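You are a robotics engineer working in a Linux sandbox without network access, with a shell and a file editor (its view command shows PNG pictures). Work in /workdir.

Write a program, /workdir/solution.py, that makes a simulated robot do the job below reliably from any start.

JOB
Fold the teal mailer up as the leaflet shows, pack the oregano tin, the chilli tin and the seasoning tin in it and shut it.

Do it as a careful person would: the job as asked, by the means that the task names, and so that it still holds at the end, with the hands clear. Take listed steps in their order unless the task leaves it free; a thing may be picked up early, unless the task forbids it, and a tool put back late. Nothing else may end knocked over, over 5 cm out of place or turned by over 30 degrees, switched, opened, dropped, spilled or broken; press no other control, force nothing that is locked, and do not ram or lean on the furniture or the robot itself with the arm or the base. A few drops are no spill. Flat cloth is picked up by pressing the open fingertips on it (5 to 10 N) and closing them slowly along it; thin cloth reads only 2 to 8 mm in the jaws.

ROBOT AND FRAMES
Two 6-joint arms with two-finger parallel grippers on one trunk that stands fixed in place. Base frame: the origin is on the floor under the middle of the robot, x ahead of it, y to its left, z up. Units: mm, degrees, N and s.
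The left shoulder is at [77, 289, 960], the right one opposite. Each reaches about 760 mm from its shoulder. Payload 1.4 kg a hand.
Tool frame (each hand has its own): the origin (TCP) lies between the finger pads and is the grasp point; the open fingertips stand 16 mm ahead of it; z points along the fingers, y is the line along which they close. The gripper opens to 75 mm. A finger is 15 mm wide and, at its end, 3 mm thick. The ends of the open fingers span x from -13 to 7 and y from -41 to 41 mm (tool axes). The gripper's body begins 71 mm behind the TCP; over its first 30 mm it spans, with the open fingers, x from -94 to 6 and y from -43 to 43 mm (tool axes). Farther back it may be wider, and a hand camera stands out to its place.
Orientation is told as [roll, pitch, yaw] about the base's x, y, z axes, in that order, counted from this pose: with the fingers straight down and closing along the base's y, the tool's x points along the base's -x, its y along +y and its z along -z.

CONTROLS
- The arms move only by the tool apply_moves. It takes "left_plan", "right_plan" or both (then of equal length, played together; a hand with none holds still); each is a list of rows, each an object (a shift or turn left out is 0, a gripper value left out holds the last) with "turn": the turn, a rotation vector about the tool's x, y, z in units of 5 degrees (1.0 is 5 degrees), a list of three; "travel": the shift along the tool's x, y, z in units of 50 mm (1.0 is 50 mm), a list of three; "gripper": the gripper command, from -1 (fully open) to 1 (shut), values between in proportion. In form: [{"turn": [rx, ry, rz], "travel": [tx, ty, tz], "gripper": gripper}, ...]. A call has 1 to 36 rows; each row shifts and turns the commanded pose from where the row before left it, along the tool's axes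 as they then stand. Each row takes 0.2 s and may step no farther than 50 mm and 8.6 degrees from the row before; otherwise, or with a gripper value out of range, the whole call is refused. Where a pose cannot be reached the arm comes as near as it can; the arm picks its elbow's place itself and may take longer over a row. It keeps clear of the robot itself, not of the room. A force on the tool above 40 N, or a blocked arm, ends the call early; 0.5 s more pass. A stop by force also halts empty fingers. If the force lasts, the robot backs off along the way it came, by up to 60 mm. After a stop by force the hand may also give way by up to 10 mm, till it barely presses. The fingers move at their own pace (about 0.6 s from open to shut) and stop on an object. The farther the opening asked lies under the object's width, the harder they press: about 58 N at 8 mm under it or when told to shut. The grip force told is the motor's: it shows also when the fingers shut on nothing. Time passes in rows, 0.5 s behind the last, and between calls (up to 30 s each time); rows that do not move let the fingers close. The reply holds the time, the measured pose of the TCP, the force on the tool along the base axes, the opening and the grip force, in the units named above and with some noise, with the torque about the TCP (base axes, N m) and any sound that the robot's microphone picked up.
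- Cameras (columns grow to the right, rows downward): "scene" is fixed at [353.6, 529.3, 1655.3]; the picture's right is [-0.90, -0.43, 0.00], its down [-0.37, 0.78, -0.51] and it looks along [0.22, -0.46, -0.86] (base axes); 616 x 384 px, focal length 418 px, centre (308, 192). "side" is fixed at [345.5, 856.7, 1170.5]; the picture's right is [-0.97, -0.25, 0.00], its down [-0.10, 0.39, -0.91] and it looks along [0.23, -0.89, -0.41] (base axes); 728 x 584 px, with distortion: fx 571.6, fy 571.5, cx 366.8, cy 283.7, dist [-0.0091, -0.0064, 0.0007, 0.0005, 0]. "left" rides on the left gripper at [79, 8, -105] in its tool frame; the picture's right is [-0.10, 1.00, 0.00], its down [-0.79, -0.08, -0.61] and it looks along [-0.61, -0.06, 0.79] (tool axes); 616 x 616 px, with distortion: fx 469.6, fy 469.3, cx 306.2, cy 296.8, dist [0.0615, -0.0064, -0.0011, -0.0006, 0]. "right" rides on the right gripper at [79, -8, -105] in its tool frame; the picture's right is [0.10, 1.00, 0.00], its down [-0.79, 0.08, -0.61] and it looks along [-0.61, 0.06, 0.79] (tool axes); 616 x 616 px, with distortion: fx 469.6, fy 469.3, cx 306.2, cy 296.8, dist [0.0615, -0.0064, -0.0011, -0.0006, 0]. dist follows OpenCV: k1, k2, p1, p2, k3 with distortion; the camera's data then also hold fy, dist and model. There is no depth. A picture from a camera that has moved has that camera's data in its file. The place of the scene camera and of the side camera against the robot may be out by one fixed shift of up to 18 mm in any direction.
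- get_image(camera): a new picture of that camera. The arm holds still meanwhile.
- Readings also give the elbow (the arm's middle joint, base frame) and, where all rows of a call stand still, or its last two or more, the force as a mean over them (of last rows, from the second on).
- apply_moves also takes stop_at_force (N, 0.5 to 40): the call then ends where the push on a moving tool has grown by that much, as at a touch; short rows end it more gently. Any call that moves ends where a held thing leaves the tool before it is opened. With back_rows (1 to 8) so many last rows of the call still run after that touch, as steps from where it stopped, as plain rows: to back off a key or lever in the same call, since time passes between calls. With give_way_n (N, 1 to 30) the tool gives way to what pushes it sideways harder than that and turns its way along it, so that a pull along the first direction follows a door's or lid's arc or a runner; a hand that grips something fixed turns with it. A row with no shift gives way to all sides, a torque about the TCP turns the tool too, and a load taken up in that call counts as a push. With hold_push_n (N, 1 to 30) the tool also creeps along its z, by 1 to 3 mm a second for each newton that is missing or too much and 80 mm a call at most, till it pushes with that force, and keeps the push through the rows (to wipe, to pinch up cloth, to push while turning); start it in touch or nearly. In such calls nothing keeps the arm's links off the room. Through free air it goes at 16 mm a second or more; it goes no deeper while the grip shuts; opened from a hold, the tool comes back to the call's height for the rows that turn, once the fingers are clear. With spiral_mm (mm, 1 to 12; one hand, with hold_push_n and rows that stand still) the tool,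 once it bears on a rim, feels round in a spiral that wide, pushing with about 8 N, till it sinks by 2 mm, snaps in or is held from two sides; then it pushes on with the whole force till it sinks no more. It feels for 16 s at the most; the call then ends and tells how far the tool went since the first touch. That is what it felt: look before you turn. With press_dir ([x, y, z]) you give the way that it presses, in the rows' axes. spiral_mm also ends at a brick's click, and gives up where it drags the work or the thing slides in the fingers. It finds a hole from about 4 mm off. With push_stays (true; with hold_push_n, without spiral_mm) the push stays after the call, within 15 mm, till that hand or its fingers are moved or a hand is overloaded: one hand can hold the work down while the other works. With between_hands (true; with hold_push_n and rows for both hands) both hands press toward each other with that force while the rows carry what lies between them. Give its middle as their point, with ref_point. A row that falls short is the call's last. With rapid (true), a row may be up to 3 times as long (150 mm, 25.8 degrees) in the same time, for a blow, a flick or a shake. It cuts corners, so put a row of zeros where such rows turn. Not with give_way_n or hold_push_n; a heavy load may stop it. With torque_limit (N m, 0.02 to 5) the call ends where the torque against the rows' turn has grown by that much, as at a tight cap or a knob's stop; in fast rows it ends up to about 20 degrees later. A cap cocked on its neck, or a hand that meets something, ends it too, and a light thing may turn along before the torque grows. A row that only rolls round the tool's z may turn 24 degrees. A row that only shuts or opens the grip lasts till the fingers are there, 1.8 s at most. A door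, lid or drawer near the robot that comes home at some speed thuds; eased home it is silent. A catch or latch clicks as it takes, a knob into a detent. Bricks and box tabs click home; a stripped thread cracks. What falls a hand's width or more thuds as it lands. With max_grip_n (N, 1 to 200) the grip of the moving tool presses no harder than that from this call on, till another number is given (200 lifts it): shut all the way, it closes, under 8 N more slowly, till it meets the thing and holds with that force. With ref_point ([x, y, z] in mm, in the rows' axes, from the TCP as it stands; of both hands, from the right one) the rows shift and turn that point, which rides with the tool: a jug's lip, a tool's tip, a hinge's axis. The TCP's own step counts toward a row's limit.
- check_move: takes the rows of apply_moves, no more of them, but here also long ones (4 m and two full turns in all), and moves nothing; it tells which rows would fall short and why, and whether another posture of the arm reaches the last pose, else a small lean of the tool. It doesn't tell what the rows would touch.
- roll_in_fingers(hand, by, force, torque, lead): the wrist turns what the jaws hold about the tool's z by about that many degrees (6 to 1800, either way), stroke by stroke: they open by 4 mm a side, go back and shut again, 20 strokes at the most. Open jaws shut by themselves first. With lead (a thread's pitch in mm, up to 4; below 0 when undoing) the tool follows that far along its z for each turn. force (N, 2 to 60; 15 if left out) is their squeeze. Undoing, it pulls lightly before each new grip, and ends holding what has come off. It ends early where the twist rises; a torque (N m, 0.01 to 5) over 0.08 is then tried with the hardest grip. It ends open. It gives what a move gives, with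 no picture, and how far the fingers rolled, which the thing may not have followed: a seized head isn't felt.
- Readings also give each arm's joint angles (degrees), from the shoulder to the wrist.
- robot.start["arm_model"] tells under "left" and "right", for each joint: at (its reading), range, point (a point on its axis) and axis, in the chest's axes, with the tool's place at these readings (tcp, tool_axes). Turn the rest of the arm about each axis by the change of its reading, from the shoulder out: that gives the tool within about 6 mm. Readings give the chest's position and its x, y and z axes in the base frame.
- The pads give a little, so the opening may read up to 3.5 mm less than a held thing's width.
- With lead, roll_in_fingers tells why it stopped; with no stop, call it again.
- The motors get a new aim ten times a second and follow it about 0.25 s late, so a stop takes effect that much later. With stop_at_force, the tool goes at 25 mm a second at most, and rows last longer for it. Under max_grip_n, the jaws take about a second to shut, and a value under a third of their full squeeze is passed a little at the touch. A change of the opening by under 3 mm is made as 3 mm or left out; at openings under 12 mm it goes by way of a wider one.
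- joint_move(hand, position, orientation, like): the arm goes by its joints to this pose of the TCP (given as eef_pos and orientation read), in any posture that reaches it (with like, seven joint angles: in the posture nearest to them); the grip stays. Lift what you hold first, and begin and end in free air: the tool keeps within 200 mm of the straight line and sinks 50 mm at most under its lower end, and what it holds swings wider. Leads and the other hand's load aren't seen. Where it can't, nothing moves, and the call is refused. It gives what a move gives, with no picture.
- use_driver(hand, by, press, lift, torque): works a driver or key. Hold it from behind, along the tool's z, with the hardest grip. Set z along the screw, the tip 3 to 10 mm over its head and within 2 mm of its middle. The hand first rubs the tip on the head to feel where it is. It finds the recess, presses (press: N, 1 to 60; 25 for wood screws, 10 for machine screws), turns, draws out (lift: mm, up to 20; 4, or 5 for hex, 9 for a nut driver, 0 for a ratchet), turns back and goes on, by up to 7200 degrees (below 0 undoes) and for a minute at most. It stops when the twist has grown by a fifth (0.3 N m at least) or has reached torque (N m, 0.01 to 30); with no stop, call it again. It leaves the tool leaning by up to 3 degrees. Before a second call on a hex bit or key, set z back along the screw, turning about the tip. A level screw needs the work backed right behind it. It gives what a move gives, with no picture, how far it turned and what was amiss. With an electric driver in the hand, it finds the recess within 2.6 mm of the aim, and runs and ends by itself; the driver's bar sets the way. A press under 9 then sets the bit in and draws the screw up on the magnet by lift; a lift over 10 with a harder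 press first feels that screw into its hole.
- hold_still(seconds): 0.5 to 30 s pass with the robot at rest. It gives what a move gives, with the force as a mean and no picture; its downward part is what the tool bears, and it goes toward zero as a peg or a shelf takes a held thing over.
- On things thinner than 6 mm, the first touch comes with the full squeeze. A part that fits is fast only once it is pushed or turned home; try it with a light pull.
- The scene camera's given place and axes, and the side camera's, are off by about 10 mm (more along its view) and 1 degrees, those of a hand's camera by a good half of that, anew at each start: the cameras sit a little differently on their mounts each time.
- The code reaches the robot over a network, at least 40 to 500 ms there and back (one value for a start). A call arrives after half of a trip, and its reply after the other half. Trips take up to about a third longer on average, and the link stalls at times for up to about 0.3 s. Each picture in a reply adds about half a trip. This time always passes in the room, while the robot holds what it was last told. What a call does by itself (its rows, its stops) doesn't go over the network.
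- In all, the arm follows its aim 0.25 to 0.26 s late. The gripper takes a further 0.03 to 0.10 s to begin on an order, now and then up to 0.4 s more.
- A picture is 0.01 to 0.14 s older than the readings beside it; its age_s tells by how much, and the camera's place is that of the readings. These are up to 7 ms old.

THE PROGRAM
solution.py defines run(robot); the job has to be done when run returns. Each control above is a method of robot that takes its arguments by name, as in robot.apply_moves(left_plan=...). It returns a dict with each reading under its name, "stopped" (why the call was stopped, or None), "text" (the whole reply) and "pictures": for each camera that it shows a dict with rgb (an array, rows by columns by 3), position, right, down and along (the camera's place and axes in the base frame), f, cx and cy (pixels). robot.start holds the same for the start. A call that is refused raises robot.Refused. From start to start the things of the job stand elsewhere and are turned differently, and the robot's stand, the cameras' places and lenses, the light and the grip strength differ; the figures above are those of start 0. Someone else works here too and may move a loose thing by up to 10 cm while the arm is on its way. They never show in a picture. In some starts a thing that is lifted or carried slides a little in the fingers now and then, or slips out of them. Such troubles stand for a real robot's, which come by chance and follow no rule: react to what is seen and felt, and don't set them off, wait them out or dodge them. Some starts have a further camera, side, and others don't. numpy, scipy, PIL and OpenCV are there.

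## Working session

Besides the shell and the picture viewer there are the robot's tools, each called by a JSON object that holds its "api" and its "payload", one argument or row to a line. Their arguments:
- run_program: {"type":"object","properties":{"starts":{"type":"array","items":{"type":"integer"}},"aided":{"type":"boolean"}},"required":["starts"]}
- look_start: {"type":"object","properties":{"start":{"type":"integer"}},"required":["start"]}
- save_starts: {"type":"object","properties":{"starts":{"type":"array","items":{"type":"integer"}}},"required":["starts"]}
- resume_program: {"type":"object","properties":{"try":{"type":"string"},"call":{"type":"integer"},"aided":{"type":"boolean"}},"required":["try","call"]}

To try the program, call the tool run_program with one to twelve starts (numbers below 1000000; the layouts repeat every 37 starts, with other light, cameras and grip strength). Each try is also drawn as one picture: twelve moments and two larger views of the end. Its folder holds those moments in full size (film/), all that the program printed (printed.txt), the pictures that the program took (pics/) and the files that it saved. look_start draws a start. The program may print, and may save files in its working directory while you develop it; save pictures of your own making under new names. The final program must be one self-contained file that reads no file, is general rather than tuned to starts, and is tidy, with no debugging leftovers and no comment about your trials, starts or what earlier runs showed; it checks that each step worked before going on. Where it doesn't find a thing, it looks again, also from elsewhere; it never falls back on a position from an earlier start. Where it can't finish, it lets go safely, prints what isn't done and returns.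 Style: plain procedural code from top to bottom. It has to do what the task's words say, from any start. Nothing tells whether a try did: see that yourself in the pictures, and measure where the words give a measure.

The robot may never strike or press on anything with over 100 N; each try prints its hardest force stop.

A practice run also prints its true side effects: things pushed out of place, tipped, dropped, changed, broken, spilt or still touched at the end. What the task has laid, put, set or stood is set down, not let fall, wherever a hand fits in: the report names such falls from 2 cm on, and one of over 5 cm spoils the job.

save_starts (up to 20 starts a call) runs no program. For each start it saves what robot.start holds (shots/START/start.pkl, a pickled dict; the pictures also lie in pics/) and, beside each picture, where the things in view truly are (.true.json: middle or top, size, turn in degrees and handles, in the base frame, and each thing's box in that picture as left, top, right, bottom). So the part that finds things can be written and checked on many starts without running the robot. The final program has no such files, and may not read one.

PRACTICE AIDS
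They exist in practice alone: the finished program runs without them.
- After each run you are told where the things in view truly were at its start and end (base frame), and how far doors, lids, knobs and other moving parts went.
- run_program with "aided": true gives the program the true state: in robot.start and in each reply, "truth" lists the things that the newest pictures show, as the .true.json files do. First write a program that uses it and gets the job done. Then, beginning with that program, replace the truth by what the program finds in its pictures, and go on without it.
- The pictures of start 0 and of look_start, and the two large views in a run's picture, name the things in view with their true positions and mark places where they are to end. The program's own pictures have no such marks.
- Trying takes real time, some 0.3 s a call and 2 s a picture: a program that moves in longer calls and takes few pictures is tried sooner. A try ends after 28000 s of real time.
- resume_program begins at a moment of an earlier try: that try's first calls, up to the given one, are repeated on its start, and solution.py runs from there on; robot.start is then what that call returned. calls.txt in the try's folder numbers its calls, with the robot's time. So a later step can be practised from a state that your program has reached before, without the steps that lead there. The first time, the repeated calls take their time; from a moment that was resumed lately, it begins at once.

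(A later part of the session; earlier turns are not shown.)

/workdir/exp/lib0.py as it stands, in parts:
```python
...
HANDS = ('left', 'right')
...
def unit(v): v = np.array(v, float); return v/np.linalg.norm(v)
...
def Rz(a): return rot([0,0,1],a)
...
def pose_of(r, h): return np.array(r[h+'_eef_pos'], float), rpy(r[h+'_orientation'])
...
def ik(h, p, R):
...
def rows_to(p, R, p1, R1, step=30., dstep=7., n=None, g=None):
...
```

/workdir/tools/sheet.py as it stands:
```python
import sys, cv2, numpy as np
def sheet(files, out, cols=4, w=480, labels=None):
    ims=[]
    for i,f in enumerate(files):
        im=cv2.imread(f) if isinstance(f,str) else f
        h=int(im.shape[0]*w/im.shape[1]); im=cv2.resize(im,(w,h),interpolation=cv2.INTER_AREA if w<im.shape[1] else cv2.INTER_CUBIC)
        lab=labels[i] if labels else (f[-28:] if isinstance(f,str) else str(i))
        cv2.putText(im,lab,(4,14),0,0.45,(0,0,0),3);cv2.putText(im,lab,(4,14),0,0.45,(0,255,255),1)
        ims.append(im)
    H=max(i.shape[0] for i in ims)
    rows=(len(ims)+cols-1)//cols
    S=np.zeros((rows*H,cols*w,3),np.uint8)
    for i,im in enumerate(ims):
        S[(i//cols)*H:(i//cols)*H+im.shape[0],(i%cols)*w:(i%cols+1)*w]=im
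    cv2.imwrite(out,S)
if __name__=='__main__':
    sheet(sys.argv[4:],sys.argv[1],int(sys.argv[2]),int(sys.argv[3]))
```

View /workdir/view/a.png

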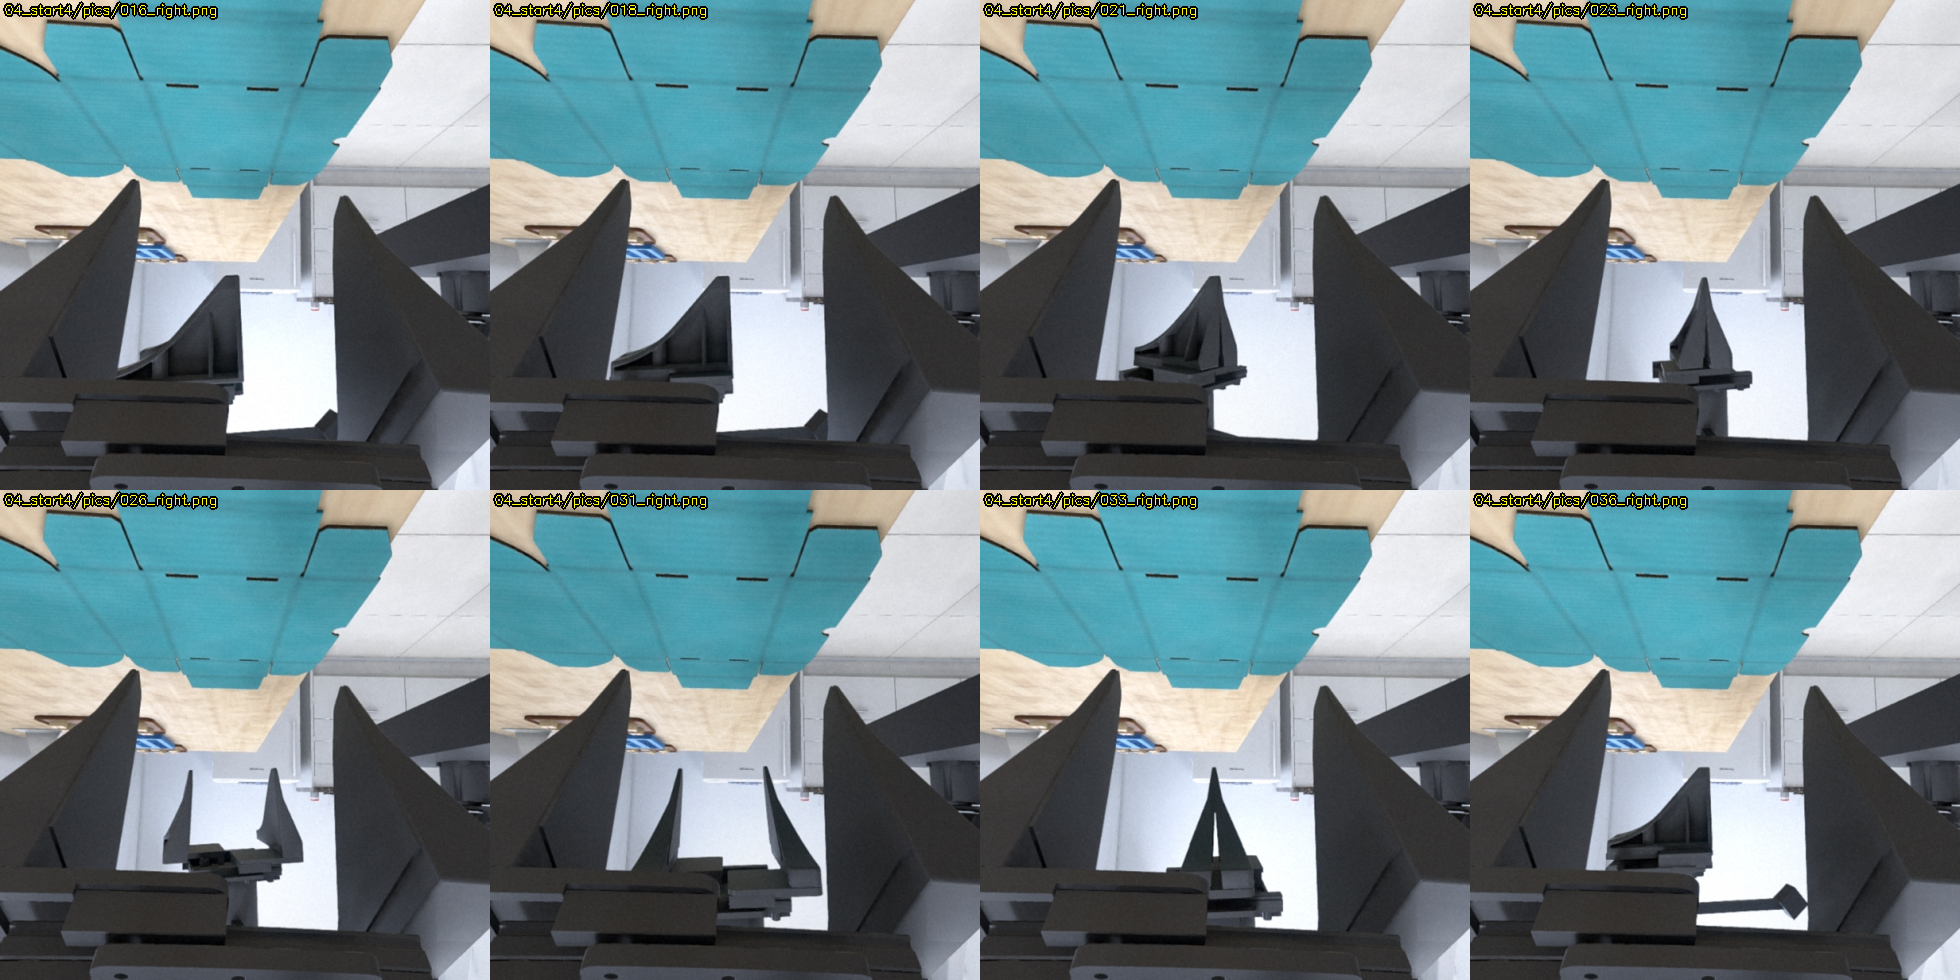

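```bash
cd /workdir; cat > tools/cam.py <<'EOF'
import json, cv2, numpy as np
def load(path):
    c=json.load(open(path.replace('.png','.json'))); c={k:(np.array(v) if isinstance(v,list) else v) for k,v in c.items()}
    c['rgb']=cv2.imread(path)[:,:,::-1].copy(); return c
def proj(c,P):
    P=np.asarray(P,float); X=(P-c['position'])@np.array([c['right'],c['down'],c['along']]).T
    x=X[...,0]/X[...,2]; y=X[...,1]/X[...,2]
    if 'dist' in c:
        k1,k2,p1,p2,k3=c['dist']; r2=np.minimum(x*x+y*y,2.); d=1+k1*r2+k2*r2*r2+k3*r2**3
        x,y=x*d+2*p1*x*y+p2*(r2+2*x*x), y*d+p1*(r2+2*y*y)+2*p2*x*y
    return np.stack([c['f']*x+c['cx'],c.get('fy',c['f'])*y+c['cy']],-1)
def rect(c,o,u,v,ur,vr,s=4,grid=10):
    U,V=np.meshgrid(np.arange(ur[0],ur[1],1/s),np.arange(vr[1],vr[0],-1/s))
    uv=proj(c,np.array(o)+U[...,None]*np.array(u)+V[...,None]*np.array(v)).astype(np.float32)
    im=cv2.remap(c['rgb'][:,:,::-1].copy(),uv[...,0],uv[...,1],cv2.INTER_CUBIC)
    if grid:
        ov=im.copy()
        for a in range(int(np.ceil(ur[0]/grid))*grid,ur[1],grid):
            x=int((a-ur[0])*s); cv2.line(ov,(x,0),(x,im.shape[0]),(0,0,255) if a%(5*grid)==0 else (0,255,255),1)
        for a in range(int(np.ceil(vr[0]/grid))*grid,vr[1],grid):
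            y=int((vr[1]-a)*s); cv2.line(ov,(0,y),(im.shape[1],y),(0,0,255) if a%(5*grid)==0 else (0,255,255),1)
        im=cv2.addWeighted(im,.7,ov,.3,0)
        for a in range(int(np.ceil(ur[0]/grid/2))*grid*2,ur[1],grid*2): cv2.putText(im,str(a),(int((a-ur[0])*s)-8,10),0,.35,(0,0,255),1)
        for a in range(int(np.ceil(vr[0]/grid/2))*grid*2,vr[1],grid*2): cv2.putText(im,str(a),(0,int((vr[1]-a)*s)+4),0,.35,(0,0,255),1)
    return im
EOF
cat > /tmp/t.py <<'EOF'
import sys; sys.path.insert(0,'tools'); from cam import *
P='runs/004_start4/pics/'
def g(im): return (255*(im/255.)**0.6).astype(np.uint8)
a=rect(load(P+'036_right.png'),[400,150,898],[-1,0,0],[0,0,1],(-110,110),(-30,130))
b=rect(load(P+'033_right.png'),[401,100,901],[-1,0,0],[0,0,1],(-70,70),(-30,130))
c=rect(load(P+'031_right.png'),[401,100,901],[-1,0,0],[0,0,1],(-70,70),(-30,130))
cv2.imwrite('view/a.png',g(np.hstack([a,b,c])))
EOF
python3 /tmp/t.py
```

```text
(no output)
```

View /workdir/view/a.png

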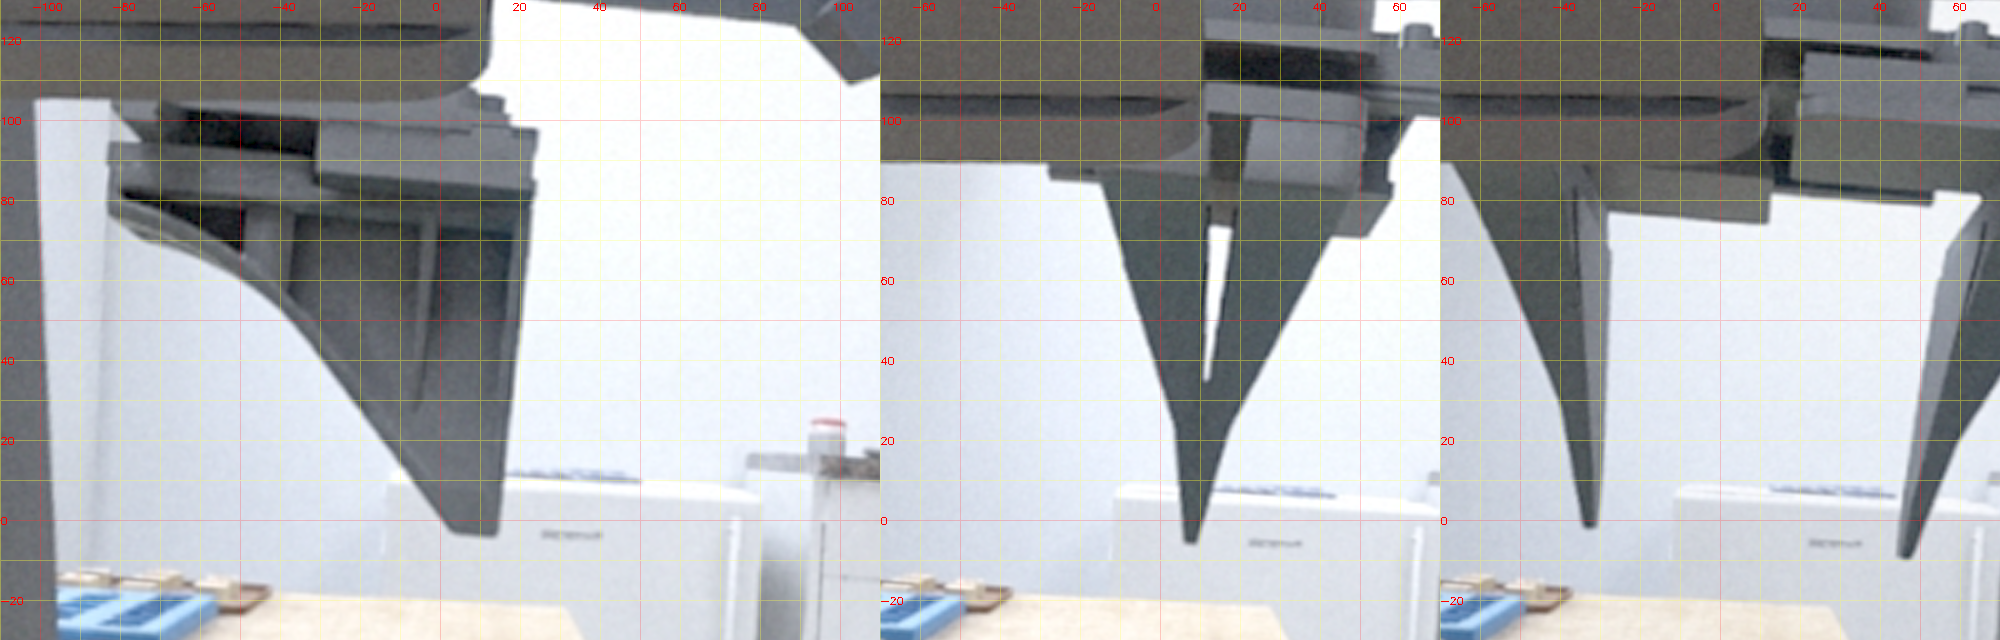

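```bash
cd /workdir; cat > /tmp/t.py <<'EOF'
import sys,glob; sys.path.insert(0,'tools'); from cam import *
P='runs/004_start4/pics/'
fs=sorted(glob.glob(P+'*left.png')); print(fs)
a=np.radians(-90.8); u=[np.cos(a),np.sin(a),0]; v=[-np.sin(a),np.cos(a),0]
ims=[rect(load(f),[411,109,743],u,v,(-260,260),(-150,320),s=1.25,grid=0) for f in fs[1:7]]
cv2.imwrite('view/a.png',np.vstack([np.hstack(ims[:3]),np.hstack(ims[3:])]))
EOF
python3 /tmp/t.py
```

```text
['runs/004_start4/pics/000_left.png', 'runs/004_start4/pics/002_left.png', 'runs/004_start4/pics/004_left.png', 'runs/004_start4/pics/007_left.png', 'runs/004_start4/pics/009_left.png', 'runs/004_start4/pics/012_left.png', 'runs/004_start4/pics/040_left.png', 'runs/004_start4/pics/059_left.png']
```

View /workdir/view/a.png

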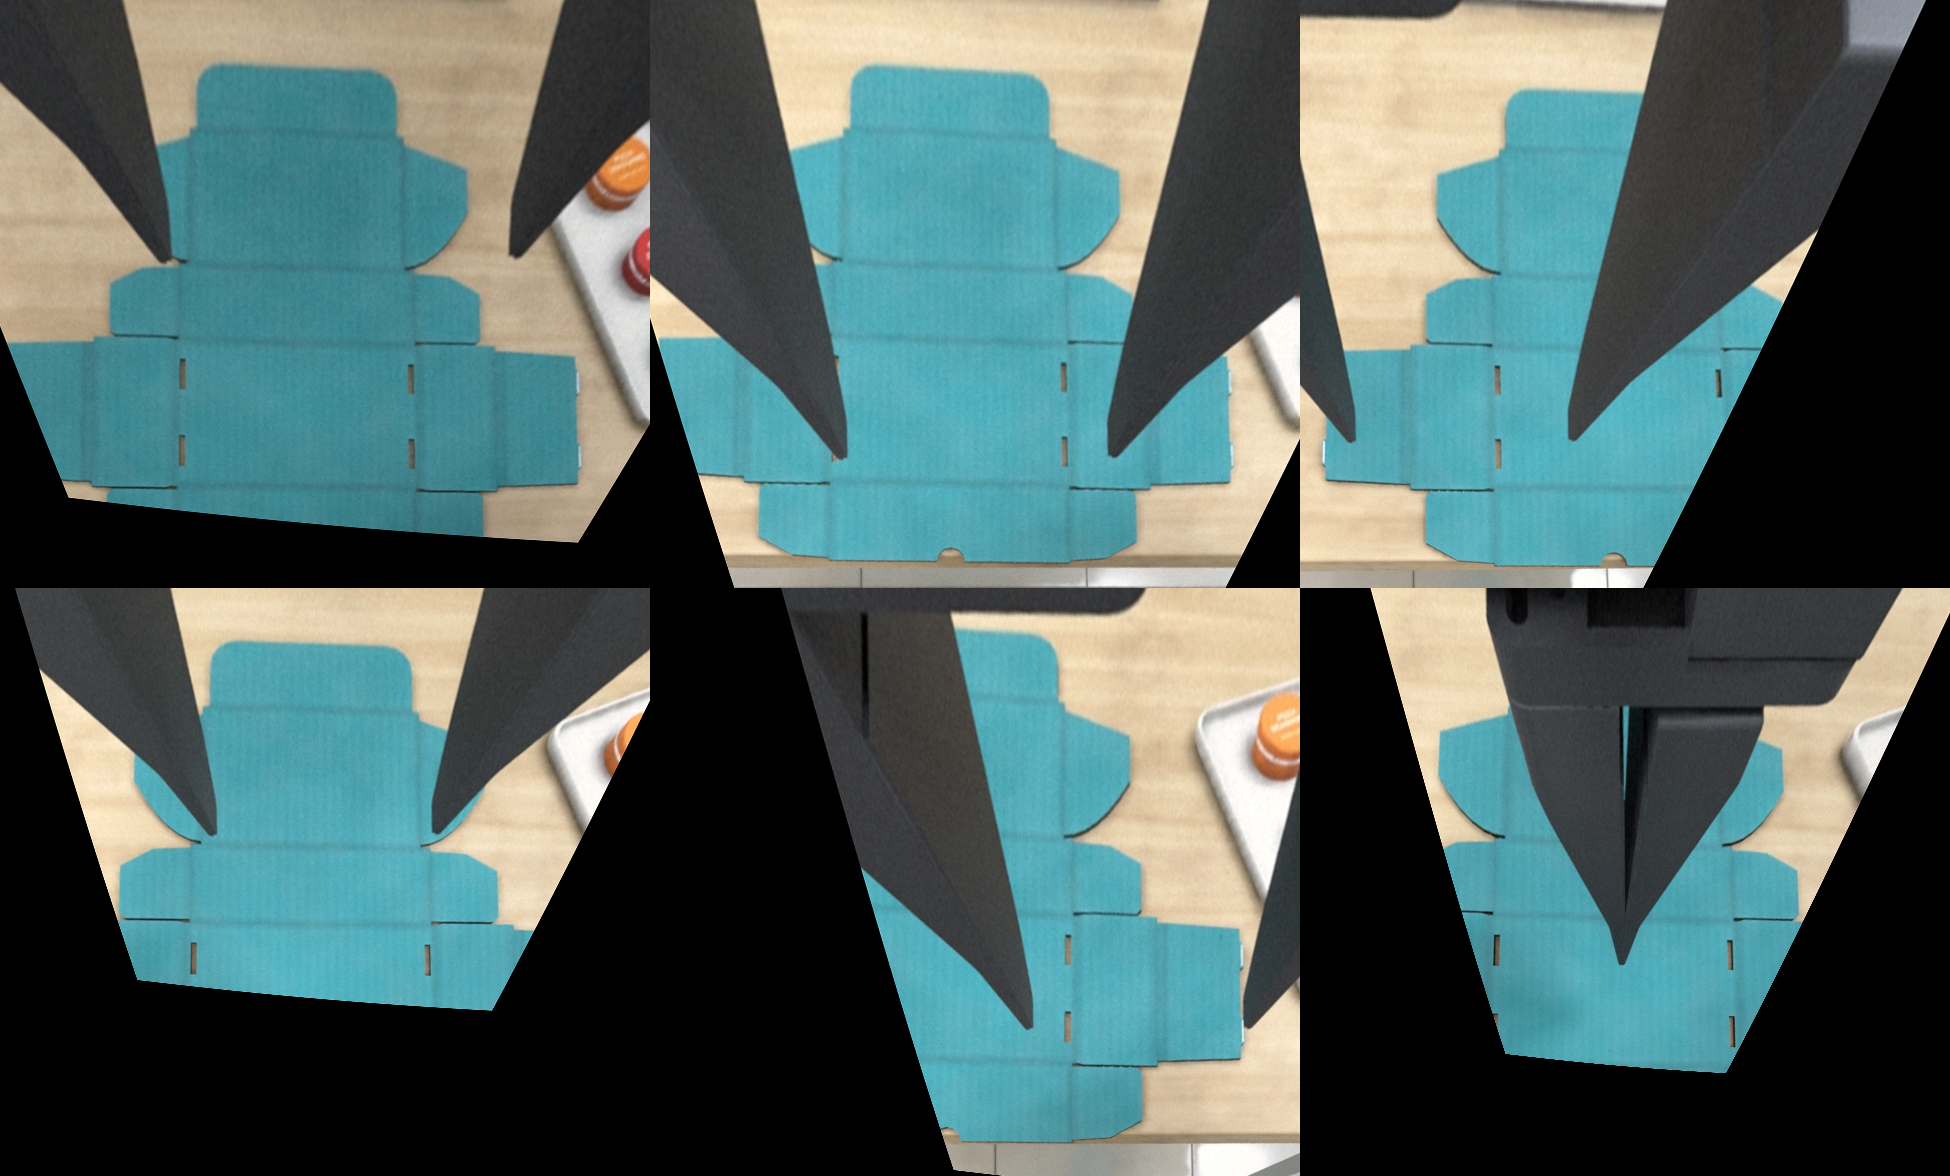

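```bash
cd /workdir; cat > /tmp/t.py <<'EOF'
import sys,glob; sys.path.insert(0,'tools'); from cam import *
from scipy.optimize import least_squares
from scipy.spatial.transform import Rotation as Rot
from scipy.ndimage import map_coordinates, gaussian_filter
P='runs/004_start4/pics/'
a=np.radians(-90.8); u=np.array([np.cos(a),np.sin(a),0]); v=np.array([-np.sin(a),np.cos(a),0]); o=np.array([411,109,743.])
def W(xy): xy=np.array(xy,float); return o+xy[...,:1]*u+xy[...,1:2]*v
def adj(c,x):
    d=dict(c); R=Rot.from_rotvec(x[:3]/300).as_matrix()
    for k in('right','down','along'): d[k]=R@c[k]
    d['position']=c['position']+x[3:]; return d
def reg(f,pts):
    c=load(P+f); px=np.array([p[2:] for p in pts],float); uv=proj(c,W(np.stack([px[:,0]/1.25-260,320-px[:,1]/1.25],1)))
    M=W([p[:2] for p in pts])
    x=least_squares(lambda x:np.r_[(proj(adj(c,x),M)-uv).ravel(),x*.02],np.zeros(6)).x
    # refine on creases
    lines=[((-90,y),(90,y)) for y in(-59,59)]+[((-80,y),(80,y)) for y in(122,236.2)]+[((s*98.3,-15),(s*98.3,15)) for s in(-1,1)]+[((s*95,y-22),(s*95,y+22)) for s in(-1,1) for y in(-90,90)]+[((s*87,135),(s*87,220)) for s in(-1,1)]+[((s*164.7,-50),(s*164.7,50)) for s in(-1,1)]
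    g=c['rgb'][...,1].astype(float)
    for it in range(4):
        d=adj(c,x); obs=[]
        for p,q in lines:
            p=np.array(p,float);q=np.array(q,float);n=np.array([(q-p)[1],-(q-p)[0]]);n/=np.linalg.norm(n)
            K=max(1,int(np.linalg.norm(q-p)/40))
            for k in range(K):
                t=np.linspace(k/K,(k+1)/K,40)[:,None,None]; off=np.arange(-8,8.01,.25)
                S=p+t*(q-p)+off[None,:,None]*n; w=proj(d,W(S))
                if w.min()<0 or w.max()>615: continue
                val=map_coordinates(g,[w[...,1],w[...,0]],order=1)
                if val.min()<80: continue
                pr=val.mean(0); pr=pr-np.linspace(pr[:4].mean(),pr[-4:].mean(),len(pr)); wt=np.maximum(-pr-.4*(-pr).max(),0)
                e=(wt*off).sum()/wt.sum(); m=p+(k+.5)/K*(q-p)
                obs.append((m,n,proj(d,W(m+e*n)),e))
        def res(x):
            d=adj(c,x); r=[]
            for m,n,w,e in obs:
                a0=proj(d,W(m)); t=proj(d,W(m+np.array([-n[1],n[0]])))-a0; t/=np.linalg.norm(t); r.append((w-a0)@np.array([t[1],-t[0]]))
            return np.r_[r,x*.005]
        x=least_squares(res,x,loss='soft_l1',f_scale=.5).x
    print(f,np.round(x,1),np.round([ob[3] for ob in obs],1))
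    return adj(c,x)
c=reg('002_left.png',[(-98.3,59,179,341),(98.3,59,415,345),(-98.3,-59,177,487),(98.3,-59,416,490),(-87,236.2,190,130),(87,236.2,403,135)])
c2=reg('004_left.png',[(-98.3,-59,828-650,482),(98.3,-59,1070-650,488),(98.3,59,1068-650,343),(-87,236.2,842-650,130),(87,236.2,1056-650,135)])
A=rect(c,o,u,v,(-10,250),(-10,310),s=3.6); B=rect(c2,o,u,v,(-10,250),(-130,190),s=3.6)
cv2.imwrite('view/a.png',np.hstack([A,B]))
EOF
python3 /tmp/t.py
```

```text
002_left.png [-11.3  -5.   -0.9   0.6  -7.6   5. ] [ 0.1  0.1  0.2  0.2 -1.  -0.6 -0.6 -0.5 -0.2 -0.1 -0.4 -0.1  1.6  0.4
  0.9  1.  -0.9  1.6 -0.9  0.8 -0.9 -0.5  0.6  0.7  1.2  0.5 -0.7 -0.6]
004_left.png [-11.7 -12.2  -0.1  -5.1  -7.5  -8.8] [ 0.1 -0.1  0.  -0.1 -0.2 -0.1 -0.1 -0.   0.5  0.4  0.2  0.2  0.2 -0.5
 -0.1 -0.2  0.4  0.1 -0.2 -0.   0.2 -0.2 -0.   0.  -1.9]
```

View /workdir/view/a.png

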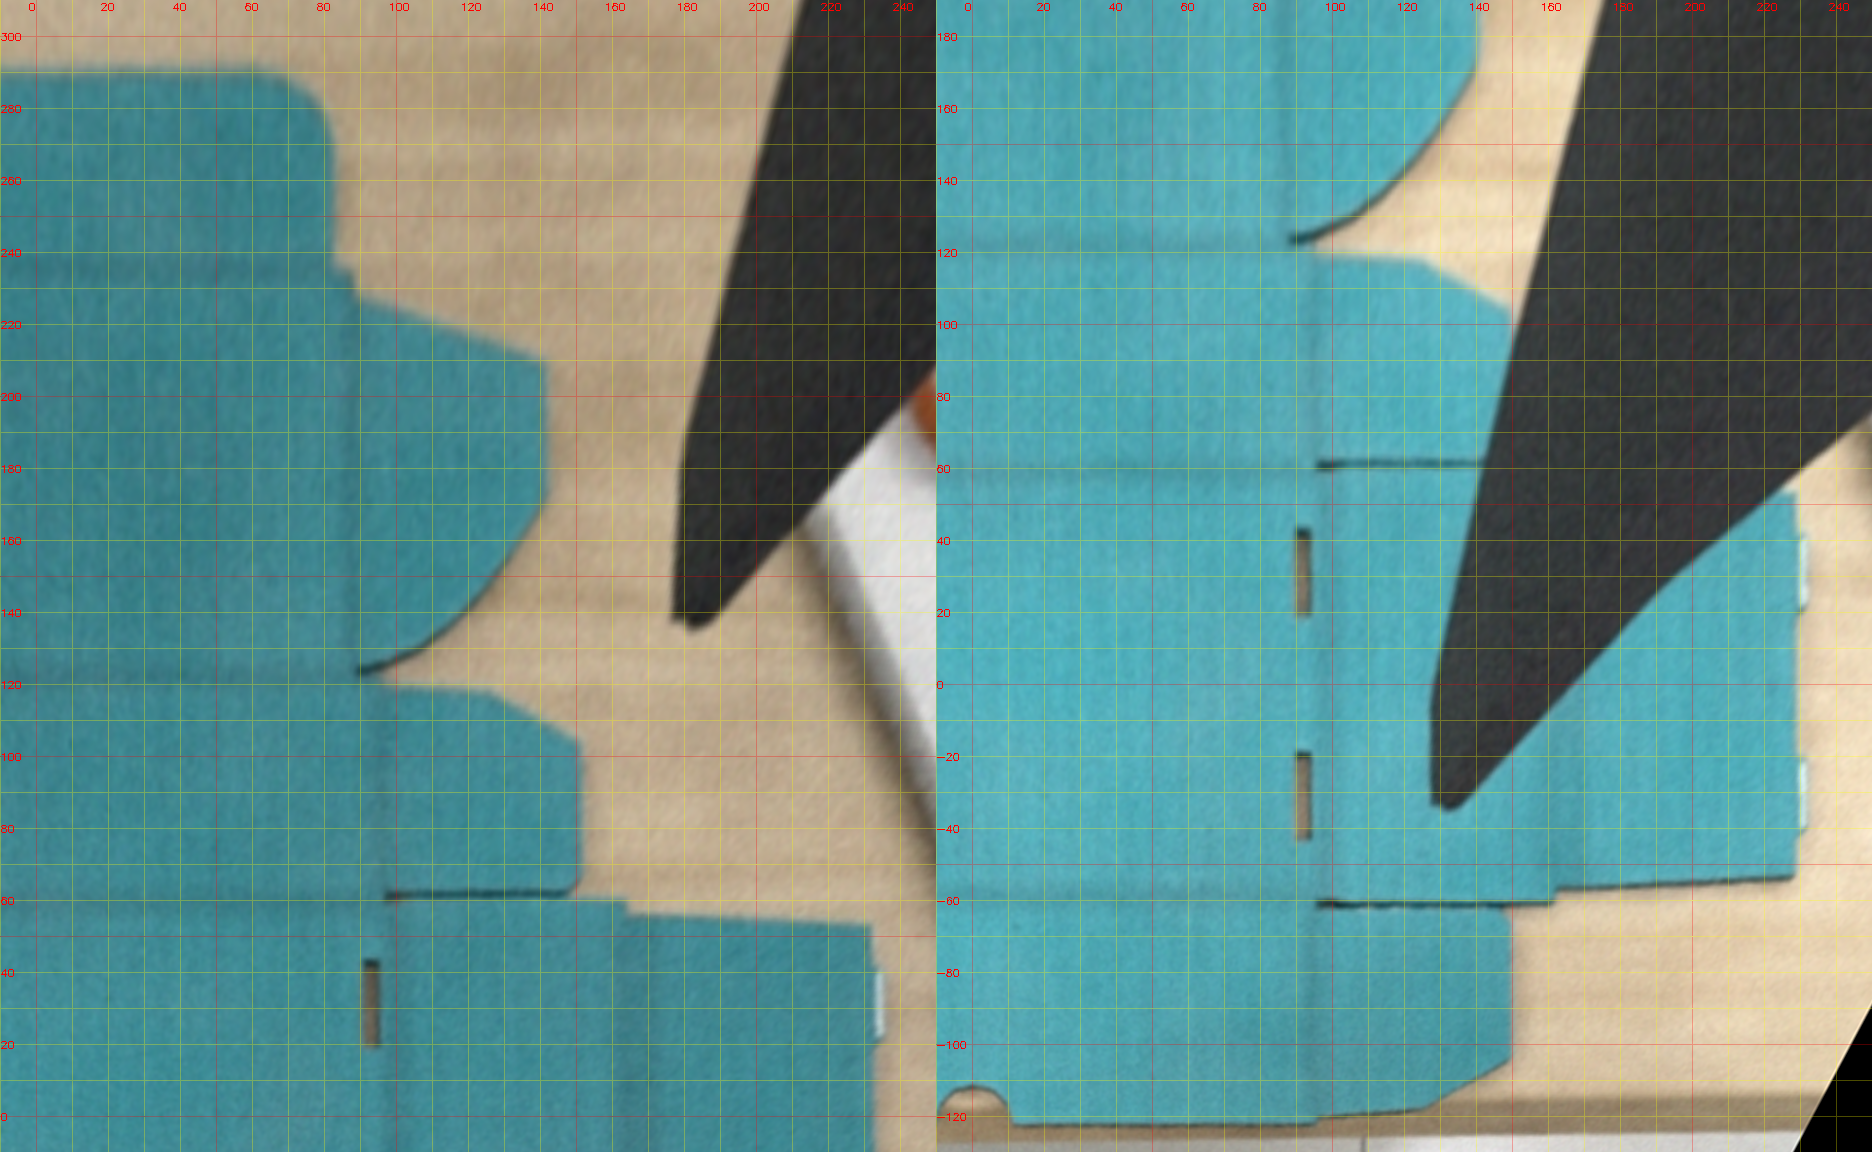

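```bash
cd /workdir; cat > /tmp/t.py <<'EOF'
import sys,glob; sys.path.insert(0,'tools'); from cam import *; from sheet import sheet
ims=[]
for i in range(37):
    a=rect(load(f'shots/{i}/pics/000_scene.png'),[0,0,741],[0,-1,0],[1,0,0],(-750,550),(0,1000),s=.215,grid=0)
    b=rect(load(f'shots/{i}/pics/000_side.png'),[0,0,741],[0,-1,0],[1,0,0],(-750,550),(0,1000),s=.215,grid=0)
    m=(a.max(2)<70)&(b.max(2)>a.max(2)); a[m]=b[m]
    for y in(-300,300):
        cv2.circle(a,(int((750-y)*.215),int(940*.215)),4,(0,0,255),-1); cv2.circle(a,(int((750-y)*.215),int(940*.215)),int(550*.215),(0,0,255),1)
    ims.append(a)
sheet(ims,'view/a.png',7,280)
EOF
python3 /tmp/t.py
```

```text
(no output)
```

View /workdir/view/a.png

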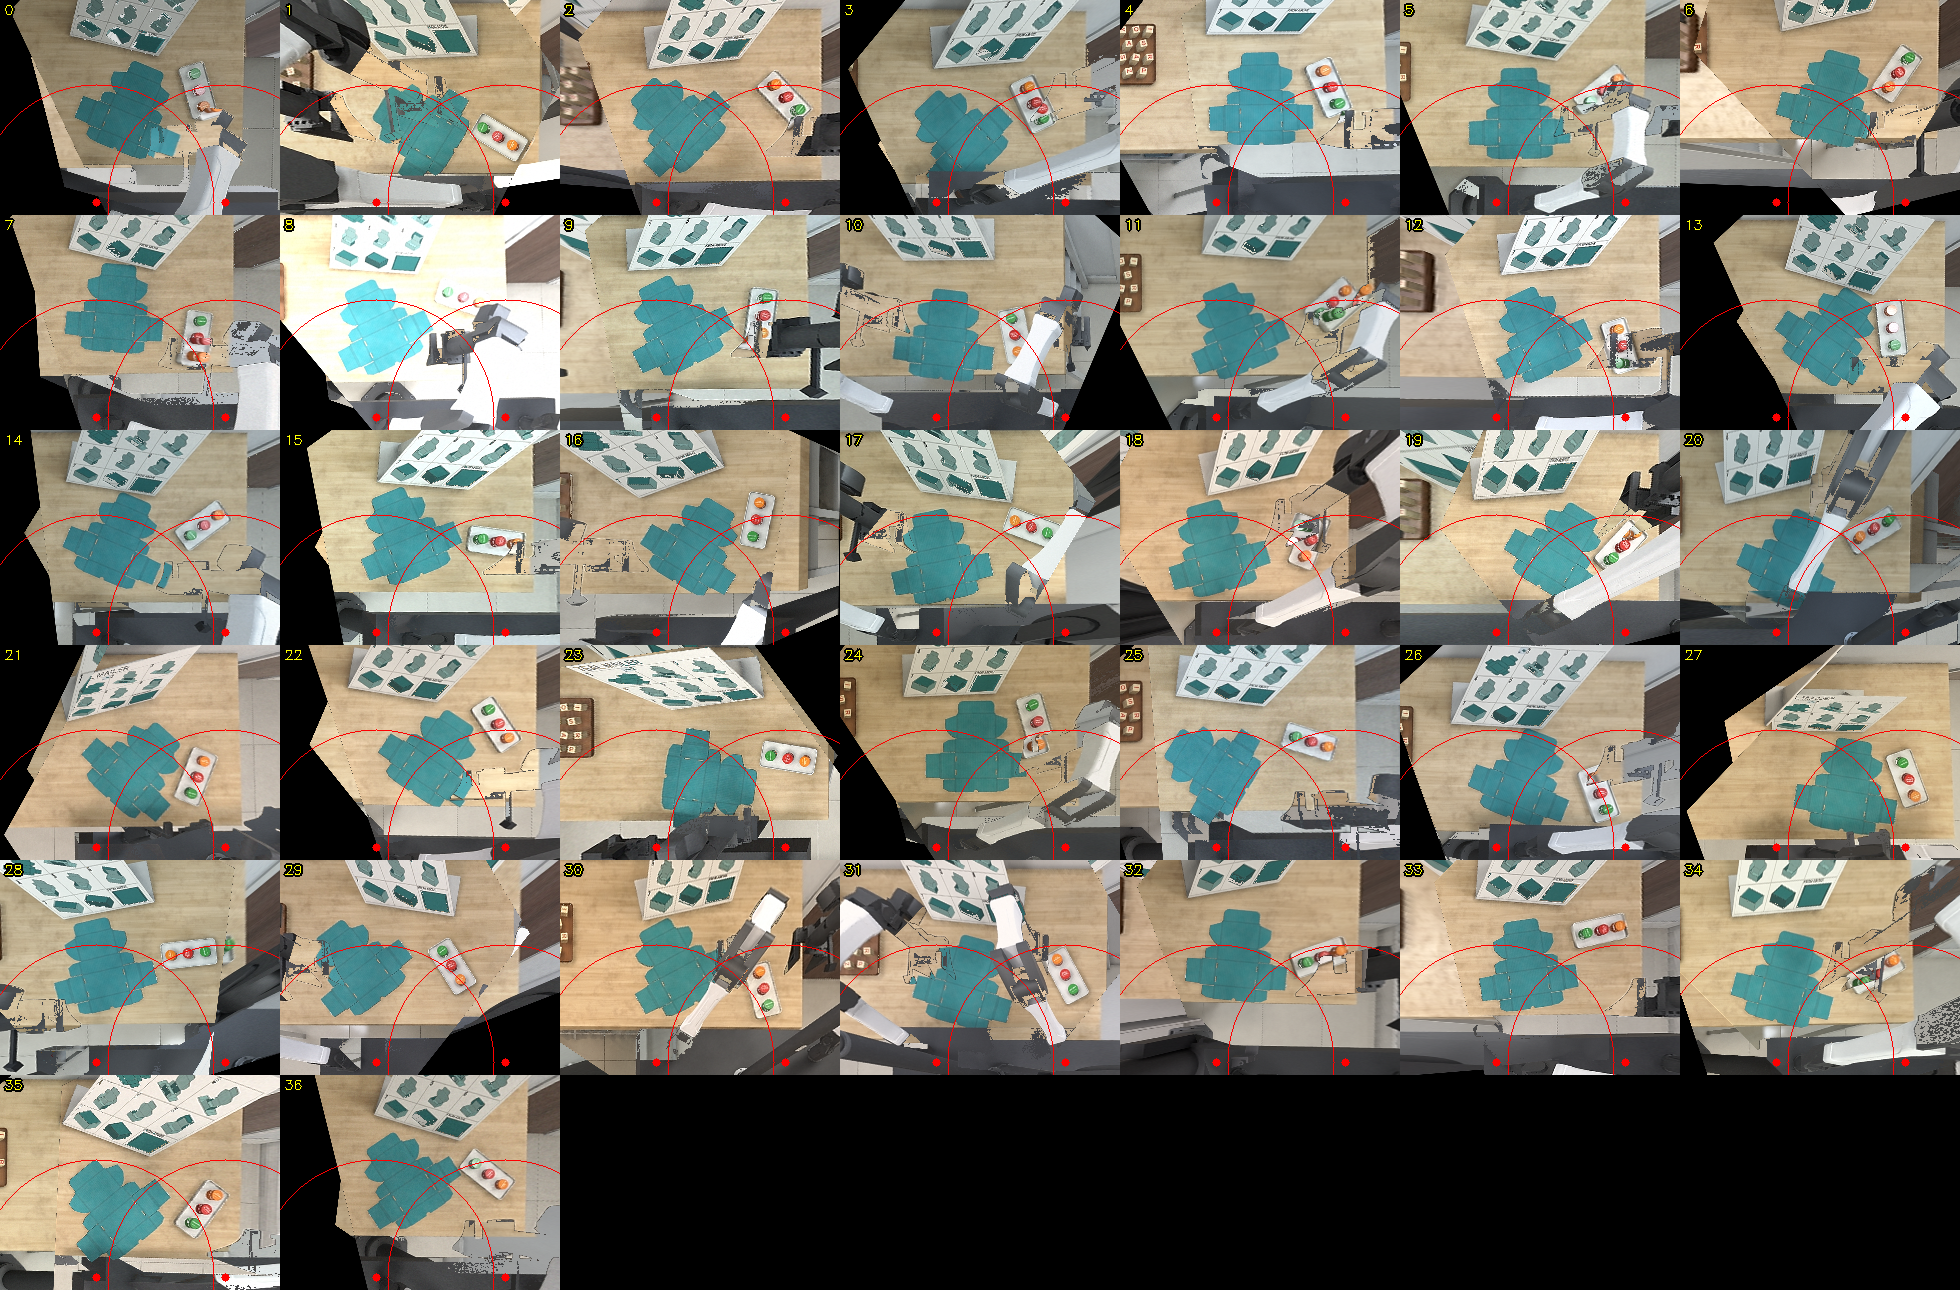

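```bash
cd /workdir; cat > exp/lib1.py <<'EOF'
S = {}
LOG = open('log.txt','w')
def P(*a): print(*a,file=LOG,flush=True)
TIP = A(0.5,0,16)
def begin(robot):
    S['robot']=robot; S['r']=robot.start; S['cmd']={h:pose_of(robot.start,h) for h in HANDS}; S['T']={}; S['n']=0
    note(robot.start)
def note(r):
    for t in r.get('truth',[]): S['T'][t['name'].replace('teal mailer','').strip() or 'mailer']=dict(t,n=S['n'])
def short(n): return ''.join(w[0] for w in n.split()) if ' ' in n else n
def angles(all=False):
    m=S['T']['mailer']
    return 'M%s y%.0f t%.0f '%(np.array(m['centre']),m['yaw'],m['tilt'])+' '.join('%s%s%.0f'%(short(n),'=' if t['n']==S['n'] else '~',t['now']) for n,t in sorted(S['T'].items()) if 'now' in t and (all or abs(t['now'])>1.5))
def frame():
    m=S['T']['mailer']; o=A(m['centre'][0],m['centre'][1],740)
    ax=[np.array(S['T'][n]['pivot'])[:2] for n in ('right outer wall','left outer wall') if n in S['T'] and S['T'][n]['n']==S['n']]
    yaw=m['yaw']
    if len(ax)==2: d=ax[0]-ax[1]; yaw=np.degrees(np.arctan2(d[1],d[0]))
    S['F']=(o,Rz(yaw))
def tool(z,x):
    z=unit(z); x=np.array(x,float); x=unit(x-z*(x@z)); return np.array([x,np.cross(z,x),z]).T
def world(p,R,at=TIP):
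    o,F=S['F']; Rw=F@R; return o+F@np.array(p,float)-Rw@at, Rw
def local(h,at=TIP):
    o,F=S['F']; p,R=pose_of(S['r'],h); return F.T@(p+R@at-o)
def play(plans, tag='', step=25., dstep=6., **kw):
    """plans: hand -> list of (p,R,g) base-frame waypoints; hands are synchronised per waypoint"""
    rows={h:[] for h in plans}; cur={h:S['cmd'][h] for h in plans}; K=max(len(v) for v in plans.values()); mm=99
    for k in range(K):
        tg={h:plans[h][min(k,len(plans[h])-1)] for h in plans}
        n=max(max(len(rows_to(*cur[h],tg[h][0],tg[h][1],step,dstep)),tg[h][3] if len(tg[h])>3 else 1) for h in plans)
        for h in plans:
            rows[h]+=rows_to(*cur[h],tg[h][0],tg[h][1],n=n,g=tg[h][2]); cur[h]=tg[h][:2]; mm=min(mm,ik(h,*cur[h])[1])
    N=len(next(iter(rows.values()))); bad=''
    for i in range(0,N,36):
        r=S['robot'].apply_moves(**{h+'_plan':rows[h][i:i+36] for h in plans},**kw); S['n']+=1; S['r']=r; note(r)
        bad=' '.join(l for l in r['text'].split('\n') if 'reach' in l or 'stopped' in l or 'sound' in l or 'heard' in l)
        if r['stopped'] or 'out of reach' in r['text']:
            for h in plans: cur[h]=pose_of(r,h)
            break
    S['cmd'].update(cur)
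    P('#%d t%.0f'%(S['n'],r['time']),tag,'m%.0f'%mm,*['%s%s e%s F%s w%.0f'%(h[0].upper(),local(h),S['F'][1].T@(pose_of(r,h)[0]+pose_of(r,h)[1]@TIP-cur[h][0]-cur[h][1]@TIP),S['F'][1].T@np.array(r[h+'_force']),r[h+'_width']) for h in plans],'|',angles(),bad[:230])
    return r
def go(h,p,R,g=None,at=TIP,n=1,**k): return play({h:[(*world(p,R,at),g,n)]},**k)
def path(h,pts,at=TIP,**k): return play({h:[(*world(w[0],w[1],at),w[2] if len(w)>2 else None,w[3] if len(w)>3 else 1) for w in pts]},**k)
def pic(*cs):
    for c in cs:
        r=S['robot'].get_image(camera=c); S['n']+=1; note(r)
    P('#%d pic'%S['n'],cs,angles())
    return r['pictures'][c]
def lean(d,a): return unit(A(0,0,-1)*np.cos(np.radians(a))+unit(d)*np.sin(np.radians(a)))
DOWN=A(0,0,-1); X=A(1,0,0); Y=A(0,1,0); Z=A(0,0,1)
EOF
cat > exp/e3.py <<'EOF'
def run(robot):
    begin(robot); frame()
    RL=tool(lean(X,20),-Y)
    path('left',[((-60,0,60),RL,1),((-60,0,-18),RL)],tag='hold')
    RR=tool(lean(-X,30),-Y)
    path('right',[((175,-85,40),RR,1),((175,-85,-5),RR)],tag='down'); pic('right')
    go('right',(135,-85,-2),RR,step=8,tag='edge'); pic('right')
    def arc(a,r,y=-85,x0=95): return (x0+r*np.cos(np.radians(a)),y,1.5+r*np.sin(np.radians(a)))
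    for a in (10,20,30,45): go('right',arc(a,38),RR,step=5,tag='a%d'%a)
    pic('right','side')
    for amax in (60,90,120,150):
        path('right',[(arc(a,38),RR) for a in range(45,amax+1,15)],step=10,tag='fold%d'%amax)
        path('right',[(arc(a,38),RR) for a in range(amax,14,-15)],step=10,tag='back')
    pic('right','side')
    r=robot.hold_still(seconds=20); S['n']+=1; note(r); P(angles())
EOF
cat exp/lib0.py exp/lib1.py exp/e3.py > solution.py
```

```text
(no output)
```

{"api": "run_program", "payload": {
  "starts": [4],
  "aided": true
}}

```text
start 4: the program ran to its end; ended at 55 s after 22 calls; force stops 0; side effects: gift is still touched; picture: runs/005_start4/film.png
truly, at the start (base frame, mm): teal mailer middle [411.0, 109.0, 741.0], turned -91.0 degrees; oregano tin middle [463.0, -213.0, 753.0], turned -61.0 degrees; teal mailer inside top [415.0, 109.0, 743.0], turned -91.0 degrees; chilli tin middle [535.0, -185.0, 753.0], turned -78.0 degrees; seasoning tin middle [608.0, -156.0, 753.0], turned -64.0 degrees; teal mailer front wall middle [321.0, 110.0, 741.0], turned to 0.0 degrees (shut 90.0, open 0.0); teal mailer right front ear middle [321.0, -11.0, 741.0], turned to -0.0 degrees (shut 90.0, open 0.0); teal mailer right outer wall middle [410.0, -21.0, 741.0], turned to -0.0 degrees (shut 90.0, open 0.0); teal mailer right inner wall middle [409.0, -90.0, 741.0], turned to 0.0 degrees (shut 90.0, open 0.0); teal mailer left front ear middle [324.0, 232.0, 741.0], turned to -0.0 degrees (shut 90.0, open 0.0); teal mailer right wall top middle [409.0, -55.0, 741.0], turned to 0.0 degrees (shut 90.0, open 0.0); narrow packing tray middle [535.0, -185.0, 745.0], turned -68.0 degrees; teal mailer back wall middle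 [502.0, 108.0, 741.0], turned to -0.0 degrees (shut 90.0, open 0.0); teal mailer left outer wall middle [413.0, 239.0, 741.0], turned to -0.0 degrees (shut 90.0, open 0.0); teal mailer right back ear middle [499.0, -13.0, 741.0], turned to 0.0 degrees (shut 90.0, open 0.0); teal mailer left wall top middle [413.0, 274.0, 741.0], turned to 0.0 degrees (shut 90.0, open 0.0)
truly, at the end (base frame, mm): teal mailer middle [411.0, 109.0, 741.0], turned -91.0 degrees; oregano tin middle [463.0, -213.0, 753.0], turned -61.0 degrees; teal mailer inside top [415.0, 109.0, 743.0], turned -91.0 degrees; chilli tin middle [535.0, -185.0, 753.0], turned -78.0 degrees; seasoning tin middle [608.0, -156.0, 753.0], turned -64.0 degrees; teal mailer right front ear middle [321.0, -11.0, 742.0], turned to -0.0 degrees (shut 90.0, open 0.0); teal mailer left outer wall middle [413.0, 239.0, 741.0], turned to 0.0 degrees (shut 90.0, open 0.0); teal mailer right outer wall middle [410.0, -21.0, 741.0], turned to -0.0 degrees (shut 90.0, open 0.0); teal mailer right wall top middle [409.0, -56.0, 741.0], turned to -0.0 degrees (shut 90.0, open 0.0); teal mailer left wall top middle [413.0, 274.0, 741.0], turned to -0.0 degrees (shut 90.0, open 0.0); teal mailer right inner wall middle [409.0, -90.0, 741.0], turned to 0.0 degrees (shut 90.0, open 0.0); teal mailer left back ear middle [502.0, 229.0, 742.0], turned to 0.0 degrees (shut 90.0, open 0.0); teal mailer left front ear middle [324.0, 231.0, 742.0], turned to 0.0 degrees (shut 90.0, open 0.0); teal mailer back wall middle [502.0, 108.0, 741.0], turned to -0.0 degrees (shut 90.0, open 0.0); teal mailer front wall middle [321.0, 110.0, 742.0], turned to 0.0 degrees (shut 90.0, open 0.0); teal mailer left inner wall middle [414.0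, 308.0, 741.0], turned to 0.0 degrees (shut 90.0, open 0.0)
truly, parts that move: teal mailer front wall turns from 90 (shut) to 0 (open) degrees: 0 at the start, 0 to 0 on the way, 0 at the end; teal mailer right front ear turns from 90 (shut) to 0 (open) degrees: -0 at the start, -0 to -0 on the way, -0 at the end; teal mailer right outer wall turns from 90 (shut) to 0 (open) degrees: -0 at the start, -0 to -0 on the way, -0 at the end; teal mailer right inner wall turns from 90 (shut) to 0 (open) degrees: 0 at the start, 0 to 0 on the way, 0 at the end; teal mailer left front ear turns from 90 (shut) to 0 (open) degrees: -0 at the start, -0 to -0 on the way, 0 at the end; teal mailer right wall top turns from 90 (shut) to 0 (open) degrees: 0 at the start, 0 to 0 on the way, -0 at the end; teal mailer back wall turns from 90 (shut) to 0 (open) degrees: -0 at the start, -0 to -0 on the way, -0 at the end; teal mailer left outer wall turns from 90 (shut) to 0 (open) degrees: -0 at the start, -0 to -0 on the way, 0 at the end
```

```bash
cd /workdir; cat > tools/last.sh <<'EOF'
#!/bin/bash
# usage: last.sh [cols] [width] [pattern] [tail]
D=$(ls -d /workdir/runs/* | sort -V | tail -1); echo $D
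cut -c1-330 $D/log.txt | tail -${4:-60}; tail -8 $D/printed.txt | cut -c1-250
python3 /workdir/tools/sheet.py /workdir/view/a.png ${1:-4} ${2:-480} $(ls $D/pics/${3:-*}.png | grep -v '/000_' | tail -${5:-16})
EOF
chmod +x tools/last.sh; tools/last.sh 3 600
```

```text
/workdir/runs/005_start4
#1 t3 hold m45 L[-59.3   1.4   1.5] e[ 0.7  1.4 19.5] F[-2.6 -3.7 10.7] w0 | M[411. 109. 741.] y-91 t0  
#2 t6 down m53 R[175.7 -83.7   4.2] e[0.7 1.3 9.2] F[ 2.6 -3.6  8.9] w0 | M[411. 109. 741.] y-91 t0  
#3 pic ('right',) M[411. 109. 741.] y-91 t0 
#4 t9 edge m57 R[171.5 -84.6   4.3] e[36.5  0.4  6.3] F[17.2 -2.4 13.9] w0 | M[411. 109. 741.] y-91 t0  
#5 pic ('right',) M[411. 109. 741.] y-91 t0 
#6 t11 a10 m58 R[138.  -87.6  12.2] e[ 5.6 -2.6  4.2] F[ 1.7 -1.9  3.7] w0 | M[411. 109. 741.] y-91 t0  
#7 t12 a20 m58 R[133.8 -86.8  11.4] e[ 3.1 -1.8 -3.1] F[ 1.4 -1.1 -3.1] w0 | M[411. 109. 741.] y-91 t0  
#8 t13 a30 m58 R[132.1 -85.2  15.5] e[ 4.2 -0.2 -5. ] F[ 0.1 -0.6 -1. ] w0 | M[411. 109. 741.] y-91 t0  
#9 t15 a45 m59 R[124.9 -84.7  24.4] e[ 3.   0.3 -4. ] F[-0.4  1.2 -2.8] w0 | M[411. 109. 741.] y-91 t0  
#11 pic ('right', 'side') M[411. 109. 741.] y-91 t0 
#12 t17 fold60 m59 R[116.6 -85.9  30.1] e[ 2.6 -0.9 -4.3] F[ 0.1  0.1 -1.6] w0 | M[411. 109. 741.] y-91 t0  
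#13 t19 back m58 R[131.6 -83.9  12.6] e[-0.1  1.1  1.3] F[0.3 0.2 2.1] w0 | M[411. 109. 741.] y-91 t0  
#14 t21 fold90 m59 R[ 95.2 -85.2  41. ] e[ 0.2 -0.2  1.5] F[ 0.2 -2.1  0.5] w0 | M[411. 109. 741.] y-91 t0  
#15 t23 back m58 R[131.4 -84.3  12.9] e[-0.3  0.7  1.6] F[-0.4  0.3  0.9] w0 | M[411. 109. 741.] y-91 t0  
#16 t25 fold120 m59 R[ 77.7 -86.   35.6] e[ 1.7 -1.   1.2] F[ 2.5 -2.   0.7] w0 | M[411. 109. 741.] y-91 t0  
#17 t27 back m58 R[131.4 -84.8  12.8] e[-0.3  0.2  1.5] F[0.8 1.3 2. ] w0 | M[411. 109. 741.] y-91 t0  
#18 t30 fold150 m59 R[ 64.7 -86.7  21.2] e[ 2.6 -1.7  0.7] F[ 2.  -1.8  0. ] w0 | M[411. 109. 741.] y-91 t0  
#19 t33 back m58 R[131.2 -85.4  13.4] e[-0.5 -0.4  2.1] F[-0.1  0.6  0.9] w0 | M[411. 109. 741.] y-91 t0  
#21 pic ('right', 'side') M[411. 109. 741.] y-91 t0 
M[411. 109. 741.] y-91 t0 
```

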